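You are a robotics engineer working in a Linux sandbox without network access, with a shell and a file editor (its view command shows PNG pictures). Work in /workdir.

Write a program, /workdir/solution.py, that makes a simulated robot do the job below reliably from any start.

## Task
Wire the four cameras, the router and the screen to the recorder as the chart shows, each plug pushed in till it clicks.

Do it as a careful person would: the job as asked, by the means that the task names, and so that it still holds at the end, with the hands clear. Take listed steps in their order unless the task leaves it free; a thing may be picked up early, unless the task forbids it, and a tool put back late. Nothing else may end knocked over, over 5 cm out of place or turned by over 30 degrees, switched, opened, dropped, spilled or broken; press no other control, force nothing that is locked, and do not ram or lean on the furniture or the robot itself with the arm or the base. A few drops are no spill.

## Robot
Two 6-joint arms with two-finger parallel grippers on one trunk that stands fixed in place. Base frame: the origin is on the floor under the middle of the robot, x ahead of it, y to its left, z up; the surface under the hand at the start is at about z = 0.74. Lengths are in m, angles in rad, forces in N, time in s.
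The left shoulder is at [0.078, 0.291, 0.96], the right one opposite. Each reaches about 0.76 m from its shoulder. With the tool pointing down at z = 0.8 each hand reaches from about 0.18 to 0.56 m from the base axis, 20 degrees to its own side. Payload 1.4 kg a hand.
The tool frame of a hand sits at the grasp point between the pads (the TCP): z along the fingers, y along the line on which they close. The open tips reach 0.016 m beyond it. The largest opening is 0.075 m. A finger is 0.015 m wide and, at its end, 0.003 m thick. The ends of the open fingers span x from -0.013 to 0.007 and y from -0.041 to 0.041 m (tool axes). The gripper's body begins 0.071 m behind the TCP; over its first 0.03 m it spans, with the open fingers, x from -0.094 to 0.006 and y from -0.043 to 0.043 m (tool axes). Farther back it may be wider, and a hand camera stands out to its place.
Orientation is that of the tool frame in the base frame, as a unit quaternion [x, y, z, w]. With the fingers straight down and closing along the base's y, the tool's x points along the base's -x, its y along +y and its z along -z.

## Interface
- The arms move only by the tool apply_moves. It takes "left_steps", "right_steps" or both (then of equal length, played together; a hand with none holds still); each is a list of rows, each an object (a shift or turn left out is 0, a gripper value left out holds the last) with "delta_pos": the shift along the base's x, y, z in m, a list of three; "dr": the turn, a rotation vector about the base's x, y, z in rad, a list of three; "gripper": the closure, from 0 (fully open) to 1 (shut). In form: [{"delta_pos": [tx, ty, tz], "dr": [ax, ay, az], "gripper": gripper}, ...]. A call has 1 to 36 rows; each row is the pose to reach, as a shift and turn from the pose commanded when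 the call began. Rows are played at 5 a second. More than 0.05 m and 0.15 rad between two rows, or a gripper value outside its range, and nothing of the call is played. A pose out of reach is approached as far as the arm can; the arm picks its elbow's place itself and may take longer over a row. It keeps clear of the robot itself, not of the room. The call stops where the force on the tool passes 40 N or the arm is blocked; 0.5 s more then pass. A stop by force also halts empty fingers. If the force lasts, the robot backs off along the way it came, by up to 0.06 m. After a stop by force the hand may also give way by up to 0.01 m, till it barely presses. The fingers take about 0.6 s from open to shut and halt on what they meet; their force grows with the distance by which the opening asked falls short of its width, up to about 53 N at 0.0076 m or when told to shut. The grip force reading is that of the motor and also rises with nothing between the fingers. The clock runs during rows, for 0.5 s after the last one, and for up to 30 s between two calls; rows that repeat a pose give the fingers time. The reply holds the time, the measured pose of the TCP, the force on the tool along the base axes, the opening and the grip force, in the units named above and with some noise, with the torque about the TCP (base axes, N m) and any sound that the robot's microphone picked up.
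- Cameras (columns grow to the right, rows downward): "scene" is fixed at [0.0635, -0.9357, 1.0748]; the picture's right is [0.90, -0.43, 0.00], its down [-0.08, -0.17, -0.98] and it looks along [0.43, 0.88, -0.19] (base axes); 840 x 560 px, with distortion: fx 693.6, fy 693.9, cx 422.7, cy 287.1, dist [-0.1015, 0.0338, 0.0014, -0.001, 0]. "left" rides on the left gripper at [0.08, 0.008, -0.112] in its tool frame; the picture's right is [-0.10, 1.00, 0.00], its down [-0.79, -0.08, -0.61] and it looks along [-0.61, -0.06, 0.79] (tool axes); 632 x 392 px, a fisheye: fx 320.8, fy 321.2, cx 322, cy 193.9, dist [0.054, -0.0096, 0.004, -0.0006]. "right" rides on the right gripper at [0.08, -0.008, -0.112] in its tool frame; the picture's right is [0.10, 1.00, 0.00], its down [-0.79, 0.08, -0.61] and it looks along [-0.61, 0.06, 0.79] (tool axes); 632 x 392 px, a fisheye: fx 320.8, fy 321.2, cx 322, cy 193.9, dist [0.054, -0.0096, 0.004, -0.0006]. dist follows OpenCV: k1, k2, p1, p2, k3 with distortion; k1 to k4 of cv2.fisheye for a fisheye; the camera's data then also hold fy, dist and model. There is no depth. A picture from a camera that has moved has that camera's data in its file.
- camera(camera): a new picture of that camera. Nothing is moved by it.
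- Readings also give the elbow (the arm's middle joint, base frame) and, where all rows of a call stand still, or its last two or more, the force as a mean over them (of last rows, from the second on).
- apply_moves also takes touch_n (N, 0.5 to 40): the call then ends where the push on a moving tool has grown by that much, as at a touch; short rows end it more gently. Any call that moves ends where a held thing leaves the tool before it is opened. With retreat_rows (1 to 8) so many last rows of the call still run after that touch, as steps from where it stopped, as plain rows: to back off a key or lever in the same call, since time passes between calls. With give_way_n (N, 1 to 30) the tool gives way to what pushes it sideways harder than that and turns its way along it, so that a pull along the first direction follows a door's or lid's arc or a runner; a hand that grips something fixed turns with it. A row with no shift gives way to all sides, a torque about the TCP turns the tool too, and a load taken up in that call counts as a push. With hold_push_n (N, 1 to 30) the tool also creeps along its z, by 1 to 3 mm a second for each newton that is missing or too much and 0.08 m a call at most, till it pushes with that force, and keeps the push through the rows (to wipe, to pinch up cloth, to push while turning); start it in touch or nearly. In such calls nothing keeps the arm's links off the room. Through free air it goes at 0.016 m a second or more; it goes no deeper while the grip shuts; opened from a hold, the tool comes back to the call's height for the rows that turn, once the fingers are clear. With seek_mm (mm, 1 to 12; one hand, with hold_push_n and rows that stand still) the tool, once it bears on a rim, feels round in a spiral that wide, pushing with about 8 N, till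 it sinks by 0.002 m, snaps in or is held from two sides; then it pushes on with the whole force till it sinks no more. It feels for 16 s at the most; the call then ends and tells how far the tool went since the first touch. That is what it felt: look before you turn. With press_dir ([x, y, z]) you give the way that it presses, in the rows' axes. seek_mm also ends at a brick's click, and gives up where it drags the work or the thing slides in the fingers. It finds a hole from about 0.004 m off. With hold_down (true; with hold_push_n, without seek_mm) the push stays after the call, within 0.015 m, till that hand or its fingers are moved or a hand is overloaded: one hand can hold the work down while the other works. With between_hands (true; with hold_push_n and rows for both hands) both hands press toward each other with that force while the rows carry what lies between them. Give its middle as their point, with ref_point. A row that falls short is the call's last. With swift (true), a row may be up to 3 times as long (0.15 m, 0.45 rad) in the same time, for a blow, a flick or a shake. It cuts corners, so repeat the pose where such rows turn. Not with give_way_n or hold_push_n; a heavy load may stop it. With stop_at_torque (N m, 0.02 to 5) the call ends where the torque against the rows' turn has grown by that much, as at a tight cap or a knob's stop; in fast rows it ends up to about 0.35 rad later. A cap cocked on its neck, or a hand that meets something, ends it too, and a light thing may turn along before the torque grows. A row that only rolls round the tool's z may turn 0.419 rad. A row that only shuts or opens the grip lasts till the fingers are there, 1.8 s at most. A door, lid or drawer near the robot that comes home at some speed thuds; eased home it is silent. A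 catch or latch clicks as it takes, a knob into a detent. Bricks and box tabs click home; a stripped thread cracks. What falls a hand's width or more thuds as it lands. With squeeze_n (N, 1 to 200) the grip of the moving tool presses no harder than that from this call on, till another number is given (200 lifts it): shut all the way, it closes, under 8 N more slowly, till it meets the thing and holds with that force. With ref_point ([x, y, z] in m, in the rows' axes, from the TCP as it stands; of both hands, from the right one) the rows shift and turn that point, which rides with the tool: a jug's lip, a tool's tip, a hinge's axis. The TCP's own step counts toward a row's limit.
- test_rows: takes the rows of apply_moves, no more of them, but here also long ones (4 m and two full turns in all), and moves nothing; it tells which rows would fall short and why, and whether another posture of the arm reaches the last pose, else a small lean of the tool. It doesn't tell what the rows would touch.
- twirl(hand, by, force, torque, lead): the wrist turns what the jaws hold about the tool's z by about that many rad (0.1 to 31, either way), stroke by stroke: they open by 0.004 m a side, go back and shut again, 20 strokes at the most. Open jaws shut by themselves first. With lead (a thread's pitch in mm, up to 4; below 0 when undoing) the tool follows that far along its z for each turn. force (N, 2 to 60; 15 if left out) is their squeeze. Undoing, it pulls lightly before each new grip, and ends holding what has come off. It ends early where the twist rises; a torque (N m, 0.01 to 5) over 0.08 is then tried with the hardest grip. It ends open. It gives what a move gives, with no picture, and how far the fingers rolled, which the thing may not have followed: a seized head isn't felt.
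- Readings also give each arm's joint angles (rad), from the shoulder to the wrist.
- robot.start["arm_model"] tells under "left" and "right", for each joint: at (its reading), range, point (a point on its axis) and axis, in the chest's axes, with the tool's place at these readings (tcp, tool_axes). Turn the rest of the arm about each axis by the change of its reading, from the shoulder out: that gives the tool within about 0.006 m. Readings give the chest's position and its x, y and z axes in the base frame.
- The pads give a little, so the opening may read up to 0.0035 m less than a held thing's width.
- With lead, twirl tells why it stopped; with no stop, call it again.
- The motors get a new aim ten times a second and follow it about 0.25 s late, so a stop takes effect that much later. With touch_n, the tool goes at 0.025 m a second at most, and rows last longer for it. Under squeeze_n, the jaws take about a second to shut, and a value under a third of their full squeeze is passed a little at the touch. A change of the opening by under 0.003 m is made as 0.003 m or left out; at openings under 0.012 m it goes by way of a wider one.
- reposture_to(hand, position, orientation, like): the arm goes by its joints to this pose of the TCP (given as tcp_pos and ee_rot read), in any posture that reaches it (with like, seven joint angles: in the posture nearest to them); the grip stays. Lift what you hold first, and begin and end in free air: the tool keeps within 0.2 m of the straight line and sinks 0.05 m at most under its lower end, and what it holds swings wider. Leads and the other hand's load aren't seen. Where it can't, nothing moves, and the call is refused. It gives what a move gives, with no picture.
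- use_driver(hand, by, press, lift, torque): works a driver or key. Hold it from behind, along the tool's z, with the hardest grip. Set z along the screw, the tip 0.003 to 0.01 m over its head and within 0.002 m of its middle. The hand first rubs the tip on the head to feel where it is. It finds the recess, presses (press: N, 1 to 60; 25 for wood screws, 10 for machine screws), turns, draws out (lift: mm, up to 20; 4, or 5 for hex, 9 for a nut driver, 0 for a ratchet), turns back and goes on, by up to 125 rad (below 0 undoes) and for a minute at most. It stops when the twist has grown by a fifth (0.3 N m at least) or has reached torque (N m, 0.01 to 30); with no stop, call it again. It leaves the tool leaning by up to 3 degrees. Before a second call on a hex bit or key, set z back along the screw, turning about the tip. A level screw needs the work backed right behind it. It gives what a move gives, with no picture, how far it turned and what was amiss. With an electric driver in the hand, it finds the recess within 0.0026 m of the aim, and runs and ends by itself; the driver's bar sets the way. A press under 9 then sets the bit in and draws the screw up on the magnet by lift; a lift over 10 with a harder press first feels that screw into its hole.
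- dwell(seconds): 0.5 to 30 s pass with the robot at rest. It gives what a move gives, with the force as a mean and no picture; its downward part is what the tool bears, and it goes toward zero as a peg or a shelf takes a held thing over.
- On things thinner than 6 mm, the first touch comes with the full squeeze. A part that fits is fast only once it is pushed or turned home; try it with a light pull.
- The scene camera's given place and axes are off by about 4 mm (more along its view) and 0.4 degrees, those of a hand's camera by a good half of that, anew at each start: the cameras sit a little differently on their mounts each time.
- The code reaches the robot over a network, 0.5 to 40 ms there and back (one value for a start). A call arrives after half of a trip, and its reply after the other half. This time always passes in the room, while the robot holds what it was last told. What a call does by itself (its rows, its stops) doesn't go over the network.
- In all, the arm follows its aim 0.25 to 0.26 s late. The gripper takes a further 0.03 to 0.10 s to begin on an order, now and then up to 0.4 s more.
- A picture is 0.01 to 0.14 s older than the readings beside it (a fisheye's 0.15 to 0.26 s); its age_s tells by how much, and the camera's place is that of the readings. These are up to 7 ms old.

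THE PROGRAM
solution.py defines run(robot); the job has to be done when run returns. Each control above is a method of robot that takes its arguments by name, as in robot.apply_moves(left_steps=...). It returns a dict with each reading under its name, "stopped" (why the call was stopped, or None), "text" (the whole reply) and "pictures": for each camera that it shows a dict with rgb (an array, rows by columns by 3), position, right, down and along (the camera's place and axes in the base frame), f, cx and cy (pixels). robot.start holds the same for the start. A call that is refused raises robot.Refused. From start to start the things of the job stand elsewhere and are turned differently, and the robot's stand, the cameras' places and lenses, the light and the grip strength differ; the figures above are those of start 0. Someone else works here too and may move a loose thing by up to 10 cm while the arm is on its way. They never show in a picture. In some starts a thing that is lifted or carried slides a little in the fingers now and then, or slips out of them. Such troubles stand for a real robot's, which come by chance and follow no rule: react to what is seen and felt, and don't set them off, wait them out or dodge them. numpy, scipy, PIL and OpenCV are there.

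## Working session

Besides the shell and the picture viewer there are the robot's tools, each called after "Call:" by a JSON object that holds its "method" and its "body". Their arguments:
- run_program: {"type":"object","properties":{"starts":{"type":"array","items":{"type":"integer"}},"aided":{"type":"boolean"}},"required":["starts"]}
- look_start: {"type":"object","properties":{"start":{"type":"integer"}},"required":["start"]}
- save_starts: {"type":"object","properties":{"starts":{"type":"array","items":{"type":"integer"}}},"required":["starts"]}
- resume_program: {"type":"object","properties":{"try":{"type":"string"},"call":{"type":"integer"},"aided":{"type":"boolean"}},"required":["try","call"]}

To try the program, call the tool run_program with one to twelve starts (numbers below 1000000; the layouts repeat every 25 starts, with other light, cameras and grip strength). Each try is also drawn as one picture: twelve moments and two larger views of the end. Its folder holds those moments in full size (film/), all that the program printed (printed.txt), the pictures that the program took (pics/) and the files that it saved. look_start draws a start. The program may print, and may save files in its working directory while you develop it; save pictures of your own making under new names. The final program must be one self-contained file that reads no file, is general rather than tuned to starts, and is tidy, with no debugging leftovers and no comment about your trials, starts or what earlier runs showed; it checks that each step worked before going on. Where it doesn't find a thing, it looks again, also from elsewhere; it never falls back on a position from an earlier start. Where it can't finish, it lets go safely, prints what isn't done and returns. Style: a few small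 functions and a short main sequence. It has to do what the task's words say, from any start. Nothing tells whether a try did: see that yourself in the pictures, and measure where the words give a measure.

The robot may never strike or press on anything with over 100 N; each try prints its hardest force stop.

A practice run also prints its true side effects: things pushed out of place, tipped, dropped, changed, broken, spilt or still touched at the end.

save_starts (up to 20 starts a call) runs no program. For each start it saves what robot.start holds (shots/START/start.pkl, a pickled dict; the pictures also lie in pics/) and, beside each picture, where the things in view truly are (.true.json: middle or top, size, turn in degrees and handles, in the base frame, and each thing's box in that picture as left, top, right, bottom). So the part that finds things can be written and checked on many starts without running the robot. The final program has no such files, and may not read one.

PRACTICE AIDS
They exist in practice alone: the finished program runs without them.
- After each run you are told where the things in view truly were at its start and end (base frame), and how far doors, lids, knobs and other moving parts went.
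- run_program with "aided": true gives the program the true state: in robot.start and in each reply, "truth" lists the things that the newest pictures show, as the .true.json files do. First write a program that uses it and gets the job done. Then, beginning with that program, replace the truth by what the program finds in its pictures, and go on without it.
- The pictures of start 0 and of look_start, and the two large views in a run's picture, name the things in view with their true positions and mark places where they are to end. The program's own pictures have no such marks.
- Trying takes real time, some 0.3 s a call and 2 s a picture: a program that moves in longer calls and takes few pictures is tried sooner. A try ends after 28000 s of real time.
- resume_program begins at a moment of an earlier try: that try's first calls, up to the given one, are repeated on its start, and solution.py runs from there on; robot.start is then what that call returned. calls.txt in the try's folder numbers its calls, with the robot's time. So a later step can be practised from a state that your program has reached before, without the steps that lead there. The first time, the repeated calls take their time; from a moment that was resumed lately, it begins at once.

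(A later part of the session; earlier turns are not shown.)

```bash
cd /workdir && ls runs | tail -20 && wc -l src/*.py && cat src/80_main.py
```

```text
003_start0
004_start0
005_start0
005_start9
006_start9
007_start9
008_start9
009_start9
010_start9
011_start9
012_start0
012_start4
012_start9
013_start4
013_start9
014_start0
014_start1
014_start2
014_start4
014_start9
  108 src/10_geometry.py
  168 src/20_view.py
  140 src/30_model.py
  204 src/40_plugs.py
  120 src/45_held.py
  213 src/50_arm.py
  245 src/60_pick.py
  126 src/70_insert.py
   34 src/80_main.py
 1358 total
# ---------------------------------------------------------------- the job

def connect(cell, colour, socket, stage_at=None):
    """Plug a loose end of the lead into this socket; with stage_at, only lay it ready near that spot."""
    for attempt in range(4):
        try:
            sightings = survey(cell, colour, socket, len(set(CHART[colour]) - cell.filled), attempt // 2)
            sighting = plug_for(socket, colour, sightings)
            held = take(cell, sighting, colour, socket, attempt)
            if not stage_at and plug_in(cell, held, socket):
                return
            others = [other for other in sightings if other is not sighting]
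            lay_down(cell, held, socket, level((*stage_at, 0)) if stage_at else sighting.pose, others)
            if stage_at:
                return
        except Setback as setback:
            print(f"{colour} lead to {socket}: {setback}")


def run(robot):
    cell = Cell(robot)
    for arm in cell.arms:
        arm.move(parked(arm))
    if all(find_devices(cell, arm) for arm in cell.arms):
        for step in STEPS:
            connect(cell, *step)
        cell.park()
    for socket in sorted(set(SOCKET_Y) - cell.filled):
        print(f"not done: no plug is home in {socket}")


STEPS = [("white", "ROUTER"), ("white", "NET"), ("black", "MONITOR"), ("black", "SCREEN"), ("yellow", "2"),
         ("yellow", "YARD", (-.21, 0)), ("red", "4"), ("red", "JETTY"), ("yellow", "YARD"),
         ("blue", "GATE"), ("blue", "1"), ("green", "PORCH"), ("green", "3")]
```

```bash
cd /workdir && cat src/50_arm.py
```

```text
# ---------------------------------------------------------------- moving an arm

class Arm:
    """One arm, moved by true poses in the bench frame."""

    STIFFNESS = np.array([80, 80, 80, 10, 10, 10])         # N m for each rad that a motor lags its aim
    GIVE = np.array([.11, .11, .11, .022, .04, .02])       # how far a link yields for each rad of that lag
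    SWAY = .021                                            # the same of the stand, for the wrist's lag
    BACKLASH = np.array([.002, 0, 0, 0, .001, .001])
    LAG = np.array([.0065, .017, .009, .002, .008, .008])  # how far friction holds a moving link back
    TRIM = np.array([.012, .015, .015, .03, .03, .03])     # the most that one move corrects the aim by
    MOST_LAG = .47                                         # beyond this the arm counts as blocked

    def __init__(self, robot, side):
        self.robot, self.side = robot, side
        self.sign = 1 if side == "left" else -1
        self.model = ArmModel(robot.start, side)
        self.aim = self.motors = self.model.q
        self.slack = np.zeros(6)
        self.clicks = 0
        self.read(robot.start)

    def read(self, reply):
        motors = np.array(reply[self.side + "_joint angles"])[JOINTS]
        position, J = slopes(lambda angles: self.model.read_tool(angles).p, motors)
        motors += J.T @ np.linalg.solve(J @ J.T + .02 * np.eye(3), reply[self.side + "_tcp_pos"] - position)
        if reply.get("stopped"):
            self.aim = motors
        self.slack = np.clip(self.slack + motors - self.motors, -self.BACKLASH, self.BACKLASH)
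        lag = self.aim - motors
        self.model.moved_to(motors - self.slack - self.GIVE * lag, -self.SWAY * lag[3])
        self.motors, self.opening, self.squeeze = motors, reply[self.side + "_width"], reply[self.side + "_grasp_force"]
        self.clicks += any(sound in str(reply.get("heard")) for sound in ("snap", "click"))

    @property
    def tool(self):
        return self.model.tool(self.model.q)

    def leeway(self, tool):
        return self.model.leeway(self.model.solve(tool))

    def picture(self):
        picture = self.robot.camera(camera=self.side)["pictures"][self.side]
        return View(picture, self.model.camera(), self.model.mount(), self.opening)

    def look(self):
        view = self.picture()
        self.model.learn(view)
        return view

    def rows(self, a, b):
        """Poses from one set of joint angles to another, each no farther from the last than a row may be."""
        end = self.model.read_tool(b)
        step = self.model.read_tool(a).step_to(end)
        if np.linalg.norm(step[:3]) < .049 and np.linalg.norm(step[3:]) < .145:
            return [end]
        return self.rows(a, (a + b) / 2) + self.rows((a + b) / 2, b)

    def play(self, aims, opening=None):
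        """Send the motors through these joint angles; tell whether nothing stopped them."""
        poses = [self.model.read_tool(self.aim)]
        for a, b in zip([self.aim] + aims, aims):
            poses += self.rows(a, b)
        grip = {} if opening is None else {"gripper": float(np.clip(1 - opening / WIDE_OPEN, 0, 1))}
        for first in range(0, len(poses) - 1, 36):
            start, *later = poses[first:first + 37]
            rows = [{"delta_pos": (pose.p - start.p).tolist(), "dr": turn_vector(pose.R @ start.R.T).tolist(), **grip}
                    for pose in later]
            reply = self.robot.apply_moves(**{self.side + "_steps": rows})
            if reply["stopped"]:
                break
        self.aim = aims[-1]
        self.read(reply)
        return not reply["stopped"]

    def set_fingers(self, opening):
        self.play([self.aim] * 3, opening)

    def aims_for(self, angles):
        """Aims that lead the joints through these angles by as much as friction holds them back."""
        side, aims = np.clip((self.aim - self.model.q) / self.LAG, -1, 1), []
        for a, b in zip([self.model.q] + angles, angles):
            side = np.clip(side + (b - a) / .0015, -1, 1)
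            aims.append(b + side * self.LAG)
        return aims

    def follow(self, angles, opening=None, free=True):
        """Go through these joint angles; what is left over after a move in free air corrects the next."""
        arrived = self.play(self.aims_for(angles + angles[-1:]), opening)
        if arrived and free:
            self.aim = self.aim + .8 * np.clip(self.model.q - angles[-1], -self.TRIM, self.TRIM)
        return arrived

    def move(self, *path, opening=None, stride=.035, free=True):
        """Go through these poses in straight lines, as far as the joints allow; tell whether the arm got there."""
        angles, last = [self.model.q], self.tool
        for goal in path:
            step = last.step_to(goal)
            count = int(max(np.linalg.norm(step[:3]) / stride, np.linalg.norm(step[3:]) / .11) + .95)
            for share in np.linspace(0, 1, max(count, goal is path[-1]) + 1)[1:]:
                q = self.model.solve(last.nudged(step * share), angles[-1])
                angles += [q] if self.model.leeway(q) > .02 else []
            last = goal
        if q is not angles[-1]:
            return False
        easing = [q + share * (angles[-2] - q) for share in (.4, .1, 0)]
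        return self.follow(angles[1:-1] + easing, opening, free)

    def creep(self, goal, run_up):
        """Come to a pose finely: every joint ends on a slow, steady turn."""
        q = self.model.solve(goal, self.model.q)
        run = q - self.model.solve(goal.shifted(*run_up), q)
        run = np.copysign(np.maximum(abs(run), .016), run)
        self.follow([q - share * run for share in np.r_[1, np.linspace(1, 0, 8)]])

    def strain(self, point):
        """How far the aims have to lead for this point of the tool to push along x with one newton."""
        lag = slopes(lambda q: self.model.tool(q)(point), self.model.q)[1][0] / self.STIFFNESS
        return lag * (1 + self.GIVE) - self.SWAY * lag[3] * np.eye(6)[1]

    def push(self, poses, point, first, last):
        """Go through these poses, pushing along x at this point with a force that runs from first to last."""
        strain = self.strain(point)
        forces = np.minimum(np.linspace(first, last, len(poses) + 1)[1:], self.MOST_LAG / abs(strain).max())
        aims = self.aims_for([self.model.solve(pose, self.model.q) for pose in poses])
        return self.play([aim + force * strain for aim, force in zip(aims, forces)])


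# ---------------------------------------------------------------- keeping clear

# Boxes (lowest and highest corner) round the devices, the cameras' heads, the screen, the aerials and the chart.
FIXTURES = [((0, -.43, 0), (.3, .41, .075)), ((.013, .26, 0), (.3, .395, .165)), ((.013, -.415, 0), (.3, -.28, .165)),
            ((.043, -.275, 0), (.3, -.14, .182)), ((.057, .165, 0), (.3, .24, .133)), ((.128, -.43, 0), (.3, .41, .45))]


@lru_cache(None)
def hand_points(opening):
    """Points all over the fingers, the gripper's body and its camera, in the tool frame."""
    points = list(product(np.linspace(-.094, .006, 7), np.linspace(-.043, .043, 7), (-.071, -.101)))
    points += product((-.075, -.045, -.015), (-.03, 0, .03), (-.13, -.16, -.2))
    points += product((.068, .085, .1), (-.022, 0, .022), (-.102, -.118, -.134))
    for z in np.linspace(.016, -.064, 11):
        front = np.interp(-z, (-.016, 0, .035, .057), (-.004, -.013, -.048, -.094))
        thickness = np.interp(-z, (-.016, .056), (.003, .026))
        for share, side, outer in product(np.linspace(0, 1, 6), (-1, 1), (0, 1)):
            y = side * (opening / 2 + outer * thickness * (1 - .6 * share))
            points.append((.006 + share * (front - .006), y, z))
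    return np.array(points)


def aloft(tool):
    """The nearest pose above and before this one from which the hand can travel freely."""
    tool = Pose((min(tool.p[0], -.08), tool.p[1], max(tool.p[2], .085)), tool.R)
    return tool.shifted(x=-max(0, tool(hand_points(WIDE_OPEN))[:, 0].max() + .005))


class Cell:
    """Both arms, the sockets that they have filled and where the loose plugs were last seen."""

    def __init__(self, robot):
        self.arms = [Arm(robot, side) for side in ("left", "right")]
        self.busy = None
        self.filled = set()
        self.last_seen = {}
        self.views = []

    def clearance(self, tool, opening):
        """The least distance from the hand to the devices and to the plugs in them."""
        plugs = [((-.042, SOCKET_Y[name] - .01, .038), (0, SOCKET_Y[name] + .01, .052)) for name in self.filled]
        boxes = np.array(FIXTURES + plugs)
        points = tool(hand_points(round(opening, 3)))[:, None]
        return np.maximum(boxes[:, 0] - points, points - boxes[:, 1]).max(axis=2).min()

    def travel(self, arm, *path, opening=None):
        """Bring a hand over everything on the table to the path's first pose and along it."""
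        start, end = aloft(arm.tool), aloft(path[0])
        angles = arm.model.solve(end)
        if min(arm.model.leeway(angles), arm.leeway(path[-1])) < .03:
            return False
        if self.busy is not arm:
            self.park()
        self.busy = arm
        way = [aloft(Pose(start.p + share * (end.p - start.p), arm.model.tool(q).R))
               for share in (1 / 3, 2 / 3) for q in [arm.model.q + share * (angles - arm.model.q)]]
        up, over = (Pose((*low.p[:2], high.p[2]), low.R) for low, high in ((arm.tool, start), (path[0], end)))
        return arm.move(up, start, *way, end, over, *path, opening=opening)

    def park(self):
        """Take the arm that has been working out of the other's way."""
        if self.busy:
            any(self.travel(self.busy, parked(self.busy)) for _ in range(3))
        self.busy = None


def parked(arm):
    """A pose where a hand is clear of everything."""
    return arm.model.bench().inverse() * tool_pose((.3, arm.sign * .4, .97), arm.sign * .3, .2)


def find_devices(cell, arm):
    """Let an arm find the row of devices and learn its own errors; tell whether it did."""
    for x, y, tilt in ((.31, .16, .7), (.28, .1, .8), (.33, .22, .6), (.26, .2, .9)):
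        arm.move(arm.model.bench().inverse() * tool_pose((x, arm.sign * y - .05, .93), 0, tilt))
        if arm.model.find_bench(arm.picture()):
            cell.busy = arm
            for y, yaw in ((.1, -.8), (.22, .5)):
                arm.move(tool_pose((-.14, arm.sign * y, .12), arm.sign * yaw, .6))
                arm.look()
            cell.park()
            return True
    return False
```

```bash
cd /workdir && cat src/60_pick.py
```

```text
# ---------------------------------------------------------------- finding and taking a plug

class Setback(Exception):
    """A step did not work; the plug has to be looked for anew."""


def survey(cell, colour, socket, wanted, skip):
    """Look over the table, from one place after another, till this many loose plugs of the lead are seen."""
    likely = cell.last_seen.get(colour, np.array([-.15, np.copysign(.1, SOCKET_Y[socket])]))
    spots = sorted(product((-.17, -.23, -.29), (-.3, -.18, -.06, .06, .18, .3)),
                   key=lambda spot: np.linalg.norm((spot - likely + (.06, 0)) * (2, 1)))
    sightings, cell.views = [], []
    for count, (x, y) in enumerate(spots[skip % 4:] + spots[:skip % 4]):
        arm = cell.arms[y + SOCKET_Y[socket] / 3 - .1 * (cell.busy is cell.arms[1]) + .1 * (cell.busy is cell.arms[0]) < 0]
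        if cell.travel(arm, tool_pose((x, y, .14), 0, .3), opening=WIDE_OPEN):
            cell.views.append(arm.look())
            sightings = distinct(sightings + spot_plugs(cell.views[-1], colour))
        if sum(s.quality > .7 for s in sightings) >= wanted or (sightings and count >= 3):
            break
    if not sightings:
        raise Setback("no loose plug is in sight")
    cell.last_seen[colour] = sightings[0].pose.p[:2]
    return sightings[:wanted]


def plug_for(socket, colour, sightings):
    """Of a lead's loose plugs, the one that reaches this socket without looping the lead."""
    forward = sum(s.pose.R[:, 0] for s in sightings)
    from_right = sorted(sightings, key=lambda s: np.cross(forward, s.pose.p)[2])
    return from_right[-1] if socket == max(CHART[colour], key=SOCKET_Y.get) else from_right[0]


def clutter(views, points, but=None):
    """For points on the table, how surely a lead lies there; a half where no view tells."""
    result = np.full(np.shape(points)[:-1], .5)
    for view in views:
        pixels = view.pixels(points)
        leads = np.max([sample(likeness(view, colour), pixels) for colour in CHART if colour != but], axis=0)
        result = np.where(sample(view.clear, pixels) > .5, leads, result)
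    return result


def at_socket(socket, colour, depth):
    """The pose of a plug whose nose is this deep in the socket."""
    shape = shape_of(colour)
    return Pose((depth - shape.nose - shape.half[0], SOCKET_Y[socket], SOCKET_Z))


PAD = np.array([0, 0, .012])  # the spot between the fingertips that holds a plug's middle
BEST_TILT = .76


def grip_on(along=0., yaw=0., tilt=BEST_TILT):
    """The tool in a plug's frame."""
    return tool_pose((along, 0, 0), yaw, tilt) * Pose(-PAD)


def can_plug_in(cell, arm, grip, colour, socket, margin):
    """Whether this arm, with its tool placed so on the plug, can bring the plug home."""
    along, _, above = grip(PAD)
    if not (abs(along) < .0075 and above < .0045 and grip.R[0, 2] > .3 and grip.R[1, 1] > 0):
        return False
    home, before = (at_socket(socket, colour, depth) * grip for depth in (shape_of(colour).nose, -.05))
    return cell.clearance(home, .026) > margin and min(arm.leeway(home), arm.leeway(aloft(before))) > .1


@dataclass
class Grasp:
    arm: Arm
    grip: Pose
    opening: float
    lean: float = 0.    # roll and yaw of the hand against the lying plug, to keep off the devices;
    twist: float = 0.   # the plug comes round to the fingers as they shut

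    def tool(self, plug, above=0.):
        """The tool at the lying plug, or this far back along its way in."""
        leaning = level(plug.p, plug.heading + self.twist) * Pose(R=turn([self.lean, 0, 0]))
        tool, up = leaning * self.grip, leaning.R[:, 2]
        sunk = max(0, -tool(hand_points(round(self.opening, 3)))[:, 2].min())
        return tool.shifted(*(above + sunk / up[2]) * up)


def finger_clutter(sighting, colour, along, opening):
    """How much lies where the fingertips would come down and close, at this place along the plug."""
    across = np.arange(shape_of(colour).half[1] + .004, opening / 2 + .006, .0015)
    spots = [(along + x, side * y, -.003) for x in np.linspace(-.008, .008, 9) for y in across for side in (-1, 1)]
    return clutter([sighting.view], level(sighting.pose.p, sighting.pose.heading)(spots)).sum() / 100


def best_grasp(cell, sighting, colour, socket, attempt):
    """The plainest way to take the plug; after failed attempts chance has a say, so that others get their turn."""
    chance = np.random.default_rng(attempt)
    plug, width = sighting.pose, 2 * shape_of(colour).half[1]
    places = sorted((6 * finger_clutter(sighting, colour, along, width + gap) + (along / .008) ** 2 + 40 * (.018 - gap)
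                     + .3 * attempt * chance.random(), along, width + gap)
                    for along in (0, -.004, .004, -.009, .009) for gap in (.018, .012, .008))
    stances = sorted((2 * abs(tilt - BEST_TILT) + 4 * abs(lean) + 2 * abs(twist) + yaw / 2 + .2 * attempt * chance.random(),
                      yaw, tilt, lean, twist)
                     for yaw, tilt, lean, twist in product((0, np.pi), (BEST_TILT, .62, .5, .4, .2, 0, -.3),
                                                           (0, -.15, .15, -.35, .35), (0, -.15, .15, -.3, .3)))
    direct = lru_cache(None)(lambda arm, *grip: can_plug_in(cell, arm, grip_on(*grip), colour, socket, .004))
    best = np.inf, None
    for (plainness, yaw, tilt, lean, twist), arm in product(stances, cell.arms):
        for cost, along, opening in places:
            cost += plainness + .3 * (arm is not cell.busy) + 5 * (not direct(arm, along, yaw, tilt))
            if cost > best[0]:
                continue
            grasp = Grasp(arm, grip_on(along, yaw, tilt), opening + .01 * abs(twist), lean, twist)
            room = min(cell.clearance(grasp.tool(plug, above), grasp.opening) for above in (0, .03, .06))
            leeway = min(arm.leeway(grasp.tool(plug)), arm.leeway(aloft(grasp.tool(plug)))) if room > .003 else 1
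            if room < -.008 or leeway < .06:
                break
            cost += 8 * max(0, .2 - leeway) + 100 * max(0, .007 - room)
            if room > .003 and cost < best[0]:
                best = cost, grasp
    if best[1] is None:
        raise Setback("no hand can get at the plug")
    return best[1]


def look_closely(cell, grasp, sighting, colour):
    """See the plug again from right above it."""
    plug = sighting.pose
    above = tool_pose((*plug.p[:2], .09), tool_yaw(grasp.tool(plug)), .25)
    if not any(cell.travel(grasp.arm, aloft(pose), opening=.06) for pose in (above, grasp.tool(plug))):
        raise Setback("the way to the plug is barred")
    cell.views.append(grasp.arm.look())
    again = [s for s in spot_plugs(cell.views[-1], colour, plug.p) if np.linalg.norm(s.pose.p - plug.p) < .018]
    if not again:
        raise Setback("the plug is not where it was seen")
    return again[0]


def set_down(grasp, plug):
    """Lower the hand round the plug till the fingertips just touch the table."""
    arm, plug = grasp.arm, plug.shifted(z=-.003)
    goal = grasp.tool(plug, -.001)
    arm.move(grasp.tool(plug, .012), goal, stride=.005, free=False)
    miss = goal.p - arm.tool.p
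    if np.linalg.norm(miss) > .002:
        arm.move(goal.shifted(*np.clip(miss, -.003, .003)), free=False)


def take(cell, sighting, colour, socket, attempt):
    """Grip the plug and lift it."""
    sighting = look_closely(cell, best_grasp(cell, sighting, colour, socket, attempt), sighting, colour)
    grasp = best_grasp(cell, sighting, colour, socket, attempt)
    arm, plug = grasp.arm, level(sighting.pose.p, sighting.pose.heading)
    if not cell.travel(arm, grasp.tool(plug, .06), grasp.tool(plug, .025), opening=grasp.opening):
        raise Setback("the way to the plug is barred")
    refined, found = fit_plug([sighting.view, arm.look()], colour, plug, (.004, .004, .002, .04, .04, .1), (5, 3, 2))
    plug = refined if found > .45 else plug
    set_down(grasp, plug)
    place = arm.tool.inverse()(plug.p)
    arm.set_fingers(0)
    held = Held(arm, colour, Pose(place * (1, 0, 1), grasp.grip.R.T))
    if not held.gripped():
        arm.set_fingers(max(grasp.opening, arm.opening + .006))
        arm.move(grasp.tool(plug, .05), stride=.015)
        raise Setback("the fingers did not close on the plug alone")
    arm.move(grasp.tool(plug, .04), stride=.015)
    return held


class Held:
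    """A plug between the fingers, and where it sits there."""

    def __init__(self, arm, colour, in_tool):
        self.arm, self.colour, self.shape = arm, colour, shape_of(colour)
        self.in_camera = self.as_gripped = arm.model.mount().inverse() * in_tool
        self.views = []

    @property
    def grip(self):
        return (self.arm.model.mount() * self.in_camera).inverse()

    @property
    def nose(self):
        """The tip of the nose in the tool frame."""
        return self.grip.inverse()((self.shape.half[0] + self.shape.nose, 0, 0))

    def gripped(self):
        return self.arm.squeeze > 15 and .0095 < self.arm.opening < 2 * self.shape.half[1] + .003

    def check(self):
        if not self.gripped():
            raise Setback("the plug slipped out of the fingers")

    def on_edge(self):
        return self.arm.opening < 2 * self.shape.half[2] + .0005

    def measure(self):
        """See where the plug sits in the fingers; tell whether it sits well and was seen well."""
        plug, plainness = see_held(self.views, self.colour, self.as_gripped)
        if plainness > .35:
            self.in_camera = plug
        return plainness > .35 and -.25 < self.as_gripped.step_to(plug)[4] < .14

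    def move_on(self, length):
        """Take the plug to sit this much farther forward, on the same line of sight."""
        sight_line = unit(self.in_camera.p)
        shift = sight_line * length / (sight_line @ self.in_camera.R[:, 0])
        self.in_camera, self.as_gripped = self.in_camera.shifted(*shift), self.as_gripped.shifted(*shift)
        self.measure()

    def slip(self, view):
        """How far the plug's rear has moved in the fingers since it was measured."""
        moves, _, scores = rear_fits([view], self.colour, self.in_camera, .009)
        return moves[(scores - .06 * (np.linalg.norm(moves, axis=1) > .002)).argmax()]


def places_to_lay(cell, held, socket, near, others):
    """Poses for a plug, best first: on bare table, near this pose, and handy for the arm that will plug it in."""
    taker = next((arm for arm in [held.arm] + cell.arms if can_plug_in(cell, arm, grip_on(), held.colour, socket, 0)),
                 held.arm)
    shoulder = taker.model.bench().inverse()(taker.model.points[0])
    x, y, yaw = np.array(list(product(np.arange(-.25, -.08, .012), np.arange(-.2, .201, .0125), np.arange(-3, 3.1, .3)))).T
    footprint = np.array([a + 1j * b for a in np.arange(-.024, .025, .006) for b in np.arange(-.024, .025, .004)])
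    spots = (x + 1j * y)[:, None] + np.exp(1j * yaw)[:, None] * footprint
    cost = 10 * clutter(cell.views, np.dstack([spots.real, spots.imag, np.full(spots.shape, .003)]), held.colour).mean(axis=1)
    cost += 10 * np.hypot(x - near.p[0], y - near.p[1]) + .6 * abs(wrap(yaw - near.heading))
    cost += 3 * np.maximum(0, abs(wrap(yaw - np.arctan2(y - shoulder[1], x - shoulder[0]))) - .7)
    cost += 40 * np.maximum(0, abs(y - shoulder[1]) - .38)
    for other in others:
        cost += 60 * np.maximum(0, .045 - np.hypot(x - other.pose.p[0], y - other.pose.p[1]))
    return (level((x[k], y[k], LYING_Z + .001), yaw[k]) for k in np.argsort(cost))


def lay_down(cell, held, socket, near, others):
    """Lay the plug down where it can be taken better; one that was gripped on edge is rolled flat."""
    arm, barred = held.arm, []
    for plug, roll in product(places_to_lay(cell, held, socket, near, others), (.9, -.9) if held.on_edge() else (0,)):
        if barred.count((round(plug.heading, 2), roll)) > 5:
            continue
        grasp = Grasp(arm, held.grip, arm.opening + .01, roll)
        if cell.clearance(grasp.tool(plug), grasp.opening) > .01 and arm.leeway(grasp.tool(plug)) > .1 \
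                and cell.travel(arm, grasp.tool(plug).shifted(z=.02)):
            arm.move(grasp.tool(plug), stride=.006, free=False)
            cell.last_seen[held.colour] = plug.p[:2]
            break
        barred.append((round(plug.heading, 2), roll))
    arm.set_fingers(arm.opening + .012)
    arm.move(arm.tool.shifted(z=.04), stride=.012)
```

```bash
cd /workdir && cat src/70_insert.py
```

```text
# ---------------------------------------------------------------- plugging in

def nose_error(held, socket):
    """Where the nose is, from the middle of the socket's mouth."""
    return held.arm.tool(held.nose) - (0, SOCKET_Y[socket], SOCKET_Z)


def inspect(cell, held):
    """See the plug against two patches of the table; tell whether it sits well in the fingers."""
    arm, held.views = held.arm, []
    (x, y, _), yaw = arm.tool.p, tool_yaw(arm.tool)
    for z, tilt, swing in ((.085, .3, 0), (.1, .4, .25)):
        heading = yaw - np.copysign(swing, yaw)
        pose = tool_pose((min(x, -.05 - .12 * np.cos(heading)), y, z), heading, tilt)
        cell.travel(arm, aloft(pose)) or cell.travel(arm, aloft(Pose(pose.p, arm.tool.R)))
        held.check()
        held.views.append(arm.look())
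    return not held.on_edge() and held.measure()


def feed(held, socket, offset, depth, force):
    """Bring the nose straight forward to this depth, or lightly against what it meets on the way."""
    arm, error = held.arm, nose_error(held, socket)
    goals = [arm.tool.shifted(*(x, *offset) - error) for x in np.linspace(error[0], depth, 10)[1:]]
    aims = [arm.aim + arm.model.solve(goal, arm.model.q) - arm.model.q for goal in goals]
    arm.play(aims + [aims[-1] + share * force * arm.strain(held.nose) for share in (.5, 1, 1)])
    held.check()


def feel_front(held, socket, aside):
    """Touch the device beside the socket, to learn how far the nose stands out; tell whether it was felt."""
    feed(held, socket, (aside, 0), .008, 2)
    held.arm.look()
    depth = nose_error(held, socket)[0]
    held.move_on(-depth)
    return abs(depth) < .01


def line_up(held, socket, offset):
    """Bring the nose to just before the socket's mouth; tell whether the plug still sits as it did."""
    arm = held.arm
    for _ in range(4):
        arm.creep(at_socket(socket, held.colour, -.004).shifted(0, *offset) * held.grip, (-.016, 0, 0))
        held.check()
        if np.linalg.norm(held.slip(arm.look())) > .0013:
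            return False
        if all(abs(nose_error(held, socket)[1:] - offset) < (.0006, .001)):
            break
    return True


def enter(held, socket, offset):
    """Feed the nose in; if too high, it slides down the front into the socket.  Tell whether it may be in."""
    feed(held, socket, offset, .01, 2)
    depth, _, height = nose_error(held, socket)
    return depth > .001 and abs(height) < .004


def square_up(held, socket):
    """With the nose in the socket, take the plug to lie on the line from its rear face to the socket's middle."""
    held.check()
    held.in_camera = held.in_camera.shifted(*held.slip(held.arm.look()))
    pitch = nose_error(held, socket)[2] / (2 * held.shape.half[0] + held.shape.nose)
    held.in_camera = tipped(held.in_camera, held.shape, .7 * pitch)
    return abs(pitch) < .12


def rocked(held, plug, angle):
    """Poses of the tool that rock the plug once about its nose, up and down and a little from side to side."""
    nose = Pose((held.shape.half[0] + held.shape.nose, 0, 0))
    phases = np.linspace(0, 2 * np.pi, 11 if angle else 5)[1:]
    turns = [Pose(R=turn([0, angle * np.sin(phase), angle / 2 * np.sin(2 * phase)])) for phase in phases]
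    return [plug * nose * rock * nose.inverse() * held.grip for rock in turns]


def press_home(held, socket):
    """Push ever harder till the plug clicks; tell whether it did."""
    arm, clicks, force = held.arm, held.arm.clicks, 2
    for harder, rock in ((6, 0), (10, 0), (13, 0), (16, 0), (16, .03), (19, .03), (22, .04), (24, .02)):
        if arm.clicks > clicks or not square_up(held, socket):
            break
        plug = at_socket(socket, held.colour, nose_error(held, socket)[0] + .002)
        force = harder * arm.push(rocked(held, plug, rock), held.nose, force, harder)
        if not force or (force >= 10 and nose_error(held, socket)[0] < .001):
            break
    arm.push([arm.tool] * 5, held.nose, force, 0)
    return arm.clicks > clicks


def draw_out(held, socket):
    """Draw the nose straight back from the socket, pulling harder while it sticks; tell whether it came free."""
    arm, force = held.arm, 0
    for harder in (0, -4, -8, -12, -16):
        poses = [at_socket(socket, held.colour, depth) * held.grip
                 for depth in np.linspace(nose_error(held, socket)[0] if harder == 0 else -.014, -.014, 6)]
        arm.push(poses, held.nose, force, harder)
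        force = harder
        if nose_error(held, socket)[0] < -.003:
            break
    arm.push([arm.tool] * 3, held.nose, 0, 0)
    return nose_error(held, socket)[0] < -.003


def let_go(arm):
    arm.set_fingers(arm.opening + .012)
    arm.move(arm.tool.shifted(x=-.012, z=.035), stride=.012)


def plug_in(cell, held, socket):
    """Carry the plug to its socket, push it home and let go; tell whether it clicked."""
    arm, aside = held.arm, -np.copysign(.009, SOCKET_Y[socket])
    for offset in ((0, .001), (0, .0025), (0, -.0005)):
        if not (inspect(cell, held) and can_plug_in(cell, arm, held.grip, held.colour, socket, -.001)):
            return False
        way = [at_socket(socket, held.colour, depth).shifted(y=aside) * held.grip for depth in (-.028, -.012)]
        if not (cell.travel(arm, *way) and arm.look() and feel_front(held, socket, aside)):
            continue
        if line_up(held, socket, offset) and enter(held, socket, offset) and press_home(held, socket):
            let_go(arm)
            cell.filled.add(socket)
            arm.look()
            return True
        draw_out(held, socket)
    return False
```

```bash
cd /workdir && cat src/10_geometry.py src/20_view.py src/30_model.py
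```

```text
"""Wire four cameras, a router and a screen to a recorder.

Everything is planned in the bench frame: its origin lies on the table under the middle of the
recorder's front, x points into the devices, y to the left and z up.  Each arm learns where it
truly is in that frame from the labels and sockets that its hand camera sees.
"""
from dataclasses import dataclass
from functools import cached_property, lru_cache
from itertools import combinations, product

import cv2
import numpy as np
from scipy.spatial.transform import Rotation

# The chart: the colour of each lead, its socket on the recorder and the device that it serves.
CHART = {"white": ("NET", "ROUTER"), "black": ("SCREEN", "MONITOR"), "blue": ("1", "GATE"),
         "red": ("4", "JETTY"), "yellow": ("2", "YARD"), "green": ("3", "PORCH")}

# The row of devices: y of each socket, all at one height in the plane x = 0.
SOCKET_Y = {"YARD": .3650, "GATE": .2899, "ROUTER": .2019, "NET": .1150, "1": .0690, "2": .0230,
            "3": -.0229, "4": -.0689, "SCREEN": -.1149, "MONITOR": -.2077, "JETTY": -.3094, "PORCH": -.3842}
SOCKET_Z = .045
WIDE_OPEN = .075


# ---------------------------------------------------------------- geometry

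def turn(vector):
    return cv2.Rodrigues(np.asarray(vector, float))[0]


def turn_vector(matrix):
    return Rotation.from_matrix(matrix).as_rotvec()


def unit(v):
    return v / (np.linalg.norm(v, axis=-1, keepdims=True) + 1e-12)


def wrap(angle):
    return (angle + np.pi) % (2 * np.pi) - np.pi


class Pose:
    """A rigid placement: position p and rotation matrix R."""

    def __init__(self, p=(0, 0, 0), R=np.eye(3)):
        self.p, self.R = np.array(p, float), R

    def __mul__(self, other):
        return Pose(self.p + self.R @ other.p, self.R @ other.R)

    def __call__(self, points):
        return np.asarray(points) @ self.R.T + self.p

    def inverse(self):
        return Pose(-self.p @ self.R, self.R.T)

    def shifted(self, x=0., y=0., z=0.):
        return Pose(self.p + (x, y, z), self.R)

    def nudged(self, step):
        """This pose after a shift and a turn (six numbers) in its own axes."""
        return self * Pose(step[:3], turn(step[3:]))

    def step_to(self, other):
        between = self.inverse() * other
        return np.r_[between.p, turn_vector(between.R)]

    @property
    def heading(self):
        return np.arctan2(self.R[1, 0], self.R[0, 0])


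def level(p, yaw=0.):
    return Pose(p, turn([0, 0, yaw]))


def tool_pose(p, yaw, tilt):
    """The fingers point down, then swing forward by tilt; forward is the direction yaw."""
    return Pose(p, turn([0, 0, yaw]) @ turn([0, np.pi - tilt, 0]))


def tool_yaw(tool):
    return np.arctan2(-tool.R[0, 1], tool.R[1, 1])


def slopes(function, x, h=1e-5):
    """The value of a vector function and its Jacobian."""
    value = function(x)
    return value, np.stack([(function(x + h * e) - value) / h for e in np.eye(len(x))], axis=1)


def robust_fit(misfit, x, information, rounds=6):
    """Minimise misfit (in standard deviations) with a Gaussian prior about zero; outliers fade."""
    for k in range(rounds):
        e, J = slopes(misfit, x)
        scale = max(2., 1.5 * np.median(abs(e))) if k < rounds - 2 else 2.
        w = 1 / (1 + (e / scale) ** 2)
        known = J.T @ (J * w[:, None]) + information
        x = x - np.linalg.solve(known, J.T @ (w * e) + information @ x)
    return x, np.linalg.inv(known)


def peak_offset(a, b, c):
    return (a - c) / (2 * (a - 2 * b + c) - 1e-9)


# ---------------------------------------------------------------- pictures

def finger_corners(side, opening):
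    """Corners of a hull round one finger (side is 1 or -1), in the tool frame."""
    hull = np.array([(.006, 0, .016), (.006, .003, .016), (-.003, 0, .016), (-.003, .003, .016),
                     (.003, 0, -.071), (.003, .026, -.056), (.003, .026, -.068), (-.07, 0, -.071)])
    return (hull + (0, opening / 2, 0)) * (1, side, 1)


class View:
    """A picture of a hand camera with its lens and its place in the bench frame."""

    def __init__(self, picture, pose, mount, opening):
        self.rgb = picture["rgb"]
        self.focal = np.array([picture["f"], picture["fy"]])
        self.centre = np.array([picture["cx"], picture["cy"]])
        self.lens = np.array(picture["dist"], float)
        self.pose, self.mount, self.opening = pose, mount, opening
        self.marks, self.likenesses = 0, {}

    @property
    def tool(self):
        return self.pose * self.mount.inverse()

    def pixels(self, points, pose=None):
        pose = pose or self.pose
        v = (np.asarray(points) - pose.p) @ pose.R
        r = np.hypot(v[..., 0], v[..., 1]) + 1e-12
        a = np.arctan2(r, v[..., 2])
        bent = a * np.polyval(np.r_[self.lens[::-1], 1], a * a)
        return v[..., :2] * (bent / r)[..., None] * self.focal + self.centre

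    def rays(self, pixels):
        v = (np.asarray(pixels) - self.centre) / self.focal
        a = bent = np.linalg.norm(v, axis=-1, keepdims=True) + 1e-12
        for _ in range(4):
            a = bent / np.polyval(np.r_[self.lens[::-1], 1], a * a)
        return np.concatenate([v / bent * np.sin(a), np.cos(a)], axis=-1) @ self.pose.R.T

    def at_height(self, pixels, z):
        rays = self.rays(pixels)
        return self.pose.p + rays * (z - self.pose.p[2]) / np.minimum(rays[..., 2:], -1e-3)

    def inside(self, pixels):
        return np.all((pixels >= 0) & (pixels <= np.array(self.rgb.shape[1::-1]) - 1), axis=-1)

    @cached_property
    def grey(self):
        return cv2.cvtColor(self.rgb, cv2.COLOR_RGB2GRAY).astype(np.float32)

    @cached_property
    def smooth(self):
        return cv2.GaussianBlur(self.rgb.astype(np.float32), (0, 0), .7)

    @cached_property
    def shades(self):
        return np.log(self.smooth + 10)

    @cached_property
    def clear(self):
        """1 where the camera looks past its own gripper, else 0."""
        mask = np.ones(self.rgb.shape[:2], np.uint8)
        body = [(x, y, z) for x in (-.094, -.04, .006) for y in np.linspace(-.046, .046, 5) for z in (-.069, -.11)]
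        for part in (finger_corners(1, self.opening), finger_corners(-1, self.opening), body):
            cv2.fillConvexPoly(mask, cv2.convexHull(self.pixels(part, self.mount).round().astype(np.int32)), 0)
        return cv2.erode(mask, np.ones((7, 7), np.uint8)).astype(np.float32)


def sample(image, pixels):
    """The image's values at these pixels; zero outside it."""
    where = np.asarray(pixels, np.float32)
    values = cv2.remap(image, where.reshape(len(where), -1, 2), None, cv2.INTER_LINEAR)
    return values.reshape(where.shape[:-1] + image.shape[2:])


# ---------------------------------------------------------------- the fronts of the devices

# Print on the fronts: text, y and z of its middle, width and height (mm); light ink 1, dark ink -1.
PRINT = [("YARD", 365.6, 65.05, 40, 10.6, -1), ("GATE", 290.1, 65.1, 40, 10.6, -1),
         ("ROUTER", 201.8, 65, 40, 7, -1), ("NET", 114.8, 65.2, 33, 11.6, 1), ("1", 68.9, 65.1, 8.5, 11.6, 1),
         ("2", 23.5, 65.15, 8.5, 11.6, 1), ("3", -22.6, 64.75, 8.7, 11.6, 1), ("4", -69.1, 64.75, 9.3, 11.6, 1),
         ("SCREEN", -114.4, 65.1, 40, 7, 1), ("SCREEN", -207.35, 65, 40, 7, 1),
         ("JETTY", -309.15, 65, 40, 9, -1), ("PORCH", -384, 65.05, 40, 8, -1), ("4", 43.3, 15.9, 7, 8.7, 1),
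         ("CAMERA", 9, 16.2, 54.5, 8.7, 1), ("RECORDER", -57.9, 16.1, 71, 8.7, 1)]
# The typeface: blank before, width of and blank after each letter, in thousandths of its size.
LETTERS = dict(A=(25, 672, 25), C=(41, 651, 30), D=(67, 613, 42), E=(67, 561, 39), G=(41, 681, 56),
               H=(67, 588, 67), J=(15, 475, 66), M=(67, 699, 67), N=(67, 588, 67), O=(41, 695, 42),
               P=(67, 566, 34), R=(67, 635, 20), S=(29, 599, 39), T=(11, 589, 11), U=(60, 601, 61),
               Y=(17, 633, 17))
DOTS = 8  # dots per millimetre in the drawings of the marks


def draw_letter(letter):
    sheet = np.zeros((160, 160), np.uint8)
    cv2.putText(sheet, letter, (20, 110), cv2.FONT_HERSHEY_SIMPLEX, 3.4, 255, 15)
    if letter == "1":
        cv2.line(sheet, (38, 110), (76, 110), 255, 13)
    x, y, w, h = cv2.boundingRect(sheet)
    return sheet[y:y + h, x:x + w] / 255


def draw_word(text, width, height):
    ends = np.cumsum([LETTERS.get(letter, (40, 476, 40)) for letter in text]).reshape(-1, 3)[:, :2]
    ends = ((ends - ends.min()) / np.ptp(ends) * width * DOTS).round().astype(int)
    sheet = np.zeros((int(height * DOTS), ends.max()))
    for letter, (a, b) in zip(text, ends):
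        sheet[:, a:b] = cv2.resize(draw_letter(letter), (b - a, len(sheet)), interpolation=cv2.INTER_AREA)
    return sheet


def draw_socket(name):
    width, height = (15.2, 5.8) if name in CHART["black"] else (13, 9.3)
    rim, hole = (-.3, -1) if name in ("YARD", "GATE", "ROUTER", "JETTY", "PORCH") else (.8, -.3)
    return np.pad(np.full((int(height * DOTS), int(width * DOTS)), float(hole)), 7, constant_values=rim)


def with_margin(sheet):
    spare = [int(np.ceil(n / DOTS / 2 + 2)) * 2 * DOTS - n for n in sheet.shape]
    return np.pad(sheet, [(n // 2, n - n // 2) for n in spare]).astype(np.float32)


@lru_cache(None)
def front_marks():
    """Every label and socket, as its place in the bench frame and a drawing of it."""
    words = [((.0003, y / 1000, z / 1000), ink * draw_word(text, w, h)) for text, y, z, w, h, ink in PRINT]
    sockets = [((0, y, SOCKET_Z), draw_socket(name)) for name, y in SOCKET_Y.items()]
    return [(np.array(place), with_margin(sheet)) for place, sheet in words + sockets]


def match_mark(view, place, drawing, reach, grain):
    """Where on the front plane the view shows this mark, within reach (mm across and up), or None."""
    half = np.array(drawing.shape) / DOTS / 2000
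    probe = view.pixels(place + [(0, 0, 0), (0, .001, 0), (0, 0, .001)])
    blur = np.linalg.norm(np.linalg.inv((probe[1:] - probe[0]).T), axis=1)
    if reach[0] < 20:
        area = [(0, a * half[1], b * half[0]) for a in np.linspace(-1, 1, 7) for b in (-1, 1)]
        if blur.max() > 2.6 or sample(view.clear, view.pixels(place + area)).min() < .5:
            return None
    blur = np.minimum(blur, 2) * DOTS * .9
    wanted = cv2.GaussianBlur(drawing, (0, 0), sigmaX=blur[0], sigmaY=blur[1], borderType=cv2.BORDER_REPLICATE)
    wanted = cv2.resize(wanted, None, fx=1 / DOTS / grain, fy=1 / DOTS / grain, interpolation=cv2.INTER_AREA)
    spare = (np.array(reach) / grain).astype(int)
    y, z = np.meshgrid(*[((n - 1) / 2 - np.arange(n)) * grain / 1000 for n in wanted.shape[::-1] + 2 * spare])
    seen = sample(view.grey, view.pixels(place + np.dstack([0 * y, y, z])))
    score = cv2.matchTemplate(seen, wanted, cv2.TM_CCOEFF_NORMED)
    _, best, _, (i, j) = cv2.minMaxLoc(score)
    if best < .65 or not (0 < i < 2 * spare[0] and 0 < j < 2 * spare[1]):
        return None
    at = np.array([i + peak_offset(*score[j, i - 1:i + 2]), j + peak_offset(*score[j - 1:j + 2, i])])
    return place + np.r_[0, (spare - at) * grain / 1000]


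def match_marks(view, reach, grain):
    """Marks that the view shows and that agree with one another: their places and their pixels."""
    pairs = [(place, match_mark(view, place, drawing, reach, grain)) for place, drawing in front_marks()]
    pairs = np.array([pair for pair in pairs if pair[1] is not None]).reshape(-1, 2, 3)
    if reach[0] > 5:
        a, b = (pairs[..., 1] + 1j * pairs[..., 2]).T
        agreed = np.zeros(len(a), bool)
        for i, j in combinations(range(len(a)), 2):
            stretch = (b[i] - b[j]) / (a[i] - a[j])
            near = abs(b[i] + stretch * (a - a[i]) - b) < .005
            if abs(stretch - 1) < .2 and near.sum() > agreed.sum():
                agreed = near
        pairs = pairs[agreed]
    return pairs[:, 0], view.pixels(pairs[:, 1])


# ---------------------------------------------------------------- where an arm truly is

JOINTS = [0, 1, 3, 4, 5, 6]  # the readings that belong to moving joints


class ArmModel:
    """Kinematics of one arm and a running estimate of how the true arm departs from its readings."""

    OFFSET, BENCH, MOUNT, SAG, PLAY = slice(0, 6), slice(6, 12), slice(12, 18), 18, slice(19, 25)
    PLAY_SPREAD = np.array([.003, .002, .003, .004, .004, .004])
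    WAIST = Pose((.08, 0, .65))  # where the stand bends under a push

    def __init__(self, start, side):
        model, picture = start["arm_model"][side], start["pictures"][side]
        chest = np.array(start["chest position"])
        self.rest = np.array(model["at"])[JOINTS]
        self.limits = np.array(model["range"])[JOINTS].T
        self.points = np.array(model["point"])[JOINTS] + chest
        self.axes = unit(np.array(model["axis"])[JOINTS])
        self.rest_tool = Pose(chest + model["tcp"], turn(turn_vector(np.array(model["tool_axes"]).T)))
        camera = np.array([picture[axis] for axis in ("right", "down", "along")]).T
        self.q = np.array(start[side + "_joint angles"])[JOINTS]
        self.given_mount = self.read_tool(self.q).inverse() * Pose(picture["position"], turn(turn_vector(camera)))
        self.sway = Pose()
        self.state = np.zeros(25)
        self.state[self.OFFSET] = 0, .004, .012, 0, 0, 0
        self.state[self.BENCH] = .5, -.05, .74, 0, 0, 0
        self.state[self.SAG] = .04
        spread = np.r_[.008, .008, .012, .06, .03, .06, .1, .15, .006, .003, .003, .04,
                       [.0015] * 3, [.003] * 3, .02, self.PLAY_SPREAD]
        self.doubt = np.diag(spread ** 2)

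    def links(self, q):
        """How each link has moved from rest at these joint angles."""
        moved, result = Pose(), []
        for point, axis, angle in zip(self.points, self.axes, q - self.rest):
            R = turn(axis * angle)
            moved = moved * Pose(point - R @ point, R)
            result.append(moved)
        return result

    def read_tool(self, q):
        """The tool in the base frame, as the robot itself reckons it."""
        return self.links(q)[-1] * self.rest_tool

    def bench(self, state=None):
        return self.sway.nudged((self.state if state is None else state)[self.BENCH])

    def mount(self, state=None):
        return self.given_mount.nudged((self.state if state is None else state)[self.MOUNT])

    def true_angles(self, q, state):
        angles = q + state[self.OFFSET] + state[self.PLAY]
        angles[1] += state[self.SAG] * (.26 * np.sin(q[1]) + .25 * np.sin(q[1] + q[2]) - .35)
        return angles

    def tool(self, q, state=None):
        """The true tool in the bench frame."""
        state = self.state if state is None else state
        return self.bench(state).inverse() * self.read_tool(self.true_angles(q, state))

    def camera(self, state=None):
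        return self.tool(self.q, state) * self.mount(state)

    def solve(self, tool, q=None):
        """Joint readings that put the true tool at this pose, or None."""
        goal = self.bench() * tool
        if q is None:
            out = goal.p - self.points[0]
            bearing = np.arctan2(out[1], out[0])
            q = np.array([bearing, .7, 1.5, .5, 1.57, wrap(bearing - tool_yaw(goal))])
            q[[0, 5]] *= self.axes[0, 2]
        for _ in range(25):
            links = self.links(self.true_angles(q, self.state))
            now = links[-1] * self.rest_tool
            miss = np.r_[goal.p - now.p, cv2.Rodrigues(goal.R @ now.R.T)[0].ravel()]
            if abs(miss).max() < 3e-5:
                return q
            axes = np.array([link.R @ axis for link, axis in zip(links, self.axes)])
            arms = now.p - np.array([link(point) for link, point in zip(links, self.points)])
            J = np.vstack([np.cross(axes, arms).T, axes.T])
            step = np.linalg.solve(J.T @ J + 1e-6 * np.eye(6), J.T @ miss)
            q = q + step * min(1, .4 / abs(step).max())
        return None

    def leeway(self, q):
        """How far (rad) these angles are from the nearest joint limit and from a straight elbow."""
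        if q is None:
            return -1.
        return min((q - self.limits[0]).min(), (self.limits[1] - q).min(), q[2] - .45)

    def moved_to(self, q, lean):
        """Take new readings and the stand's backward lean; what was known of a joint's play fades as it turns."""
        self.sway = self.WAIST * Pose(R=turn([0, lean, 0])) * self.WAIST.inverse()
        keep = np.ones(25)
        keep[self.PLAY] = .97 * np.exp(-abs(q - self.q) / .1)
        self.q, self.state = q, self.state * keep
        self.doubt = self.doubt * np.outer(keep, keep)
        self.doubt[self.PLAY, self.PLAY] += np.diag(self.PLAY_SPREAD ** 2 * (1 - keep[self.PLAY] ** 2))

    def learn(self, view, first=None):
        """Place the view by the marks in it and improve the estimate; first holds rough matches, if any."""
        expected = self.camera()
        _, H = slopes(lambda state: expected.step_to(self.camera(state)), self.state)
        spread = H @ self.doubt @ H.T
        prior, step = np.linalg.inv(spread), np.zeros(6)
        stages = [(None, None, 2.)] * (first is not None) + [((10, 10), .5, .5), ((2, 2), .25, .15)]
        for reach, grain, noise in stages:
            places, pixels = match_marks(view, reach, grain) if reach else first
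            if len(places) < 2:
                view.pose = expected
                return
            step, left = robust_fit(lambda s: (view.pixels(places, expected.nudged(s)) - pixels).ravel() / noise,
                                    step, prior, 6 if reach else 12)
            view.pose = expected.nudged(step)
        view.marks = int((np.linalg.norm(view.pixels(places) - pixels, axis=1) < .7).sum())
        if view.marks < 2 or (view.marks < 6 and step @ prior @ step > 40):
            view.pose, view.marks = expected, 0
            return
        gain = self.doubt @ H.T @ prior
        self.doubt = self.doubt - gain @ (spread - left) @ gain.T
        for _ in range(3):
            self.state = self.state + gain @ (step - expected.step_to(self.camera()))
        view.mount = self.mount()

    def find_bench(self, view):
        """Search the whole view for the row of devices; tell whether it was found."""
        saved = self.state.copy(), self.doubt.copy()
        trials = []
        for distance in np.arange(.40, .63, .03):
            self.state[self.BENCH.start] = distance
            view.pose = self.camera()
            trials.append((match_marks(view, (220, 50), 1), distance))
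        first, self.state[self.BENCH.start] = max(trials, key=lambda trial: len(trial[0][0]))
        self.learn(view, first)
        if view.marks < 8:
            self.state, self.doubt = saved
        return view.marks >= 8
```

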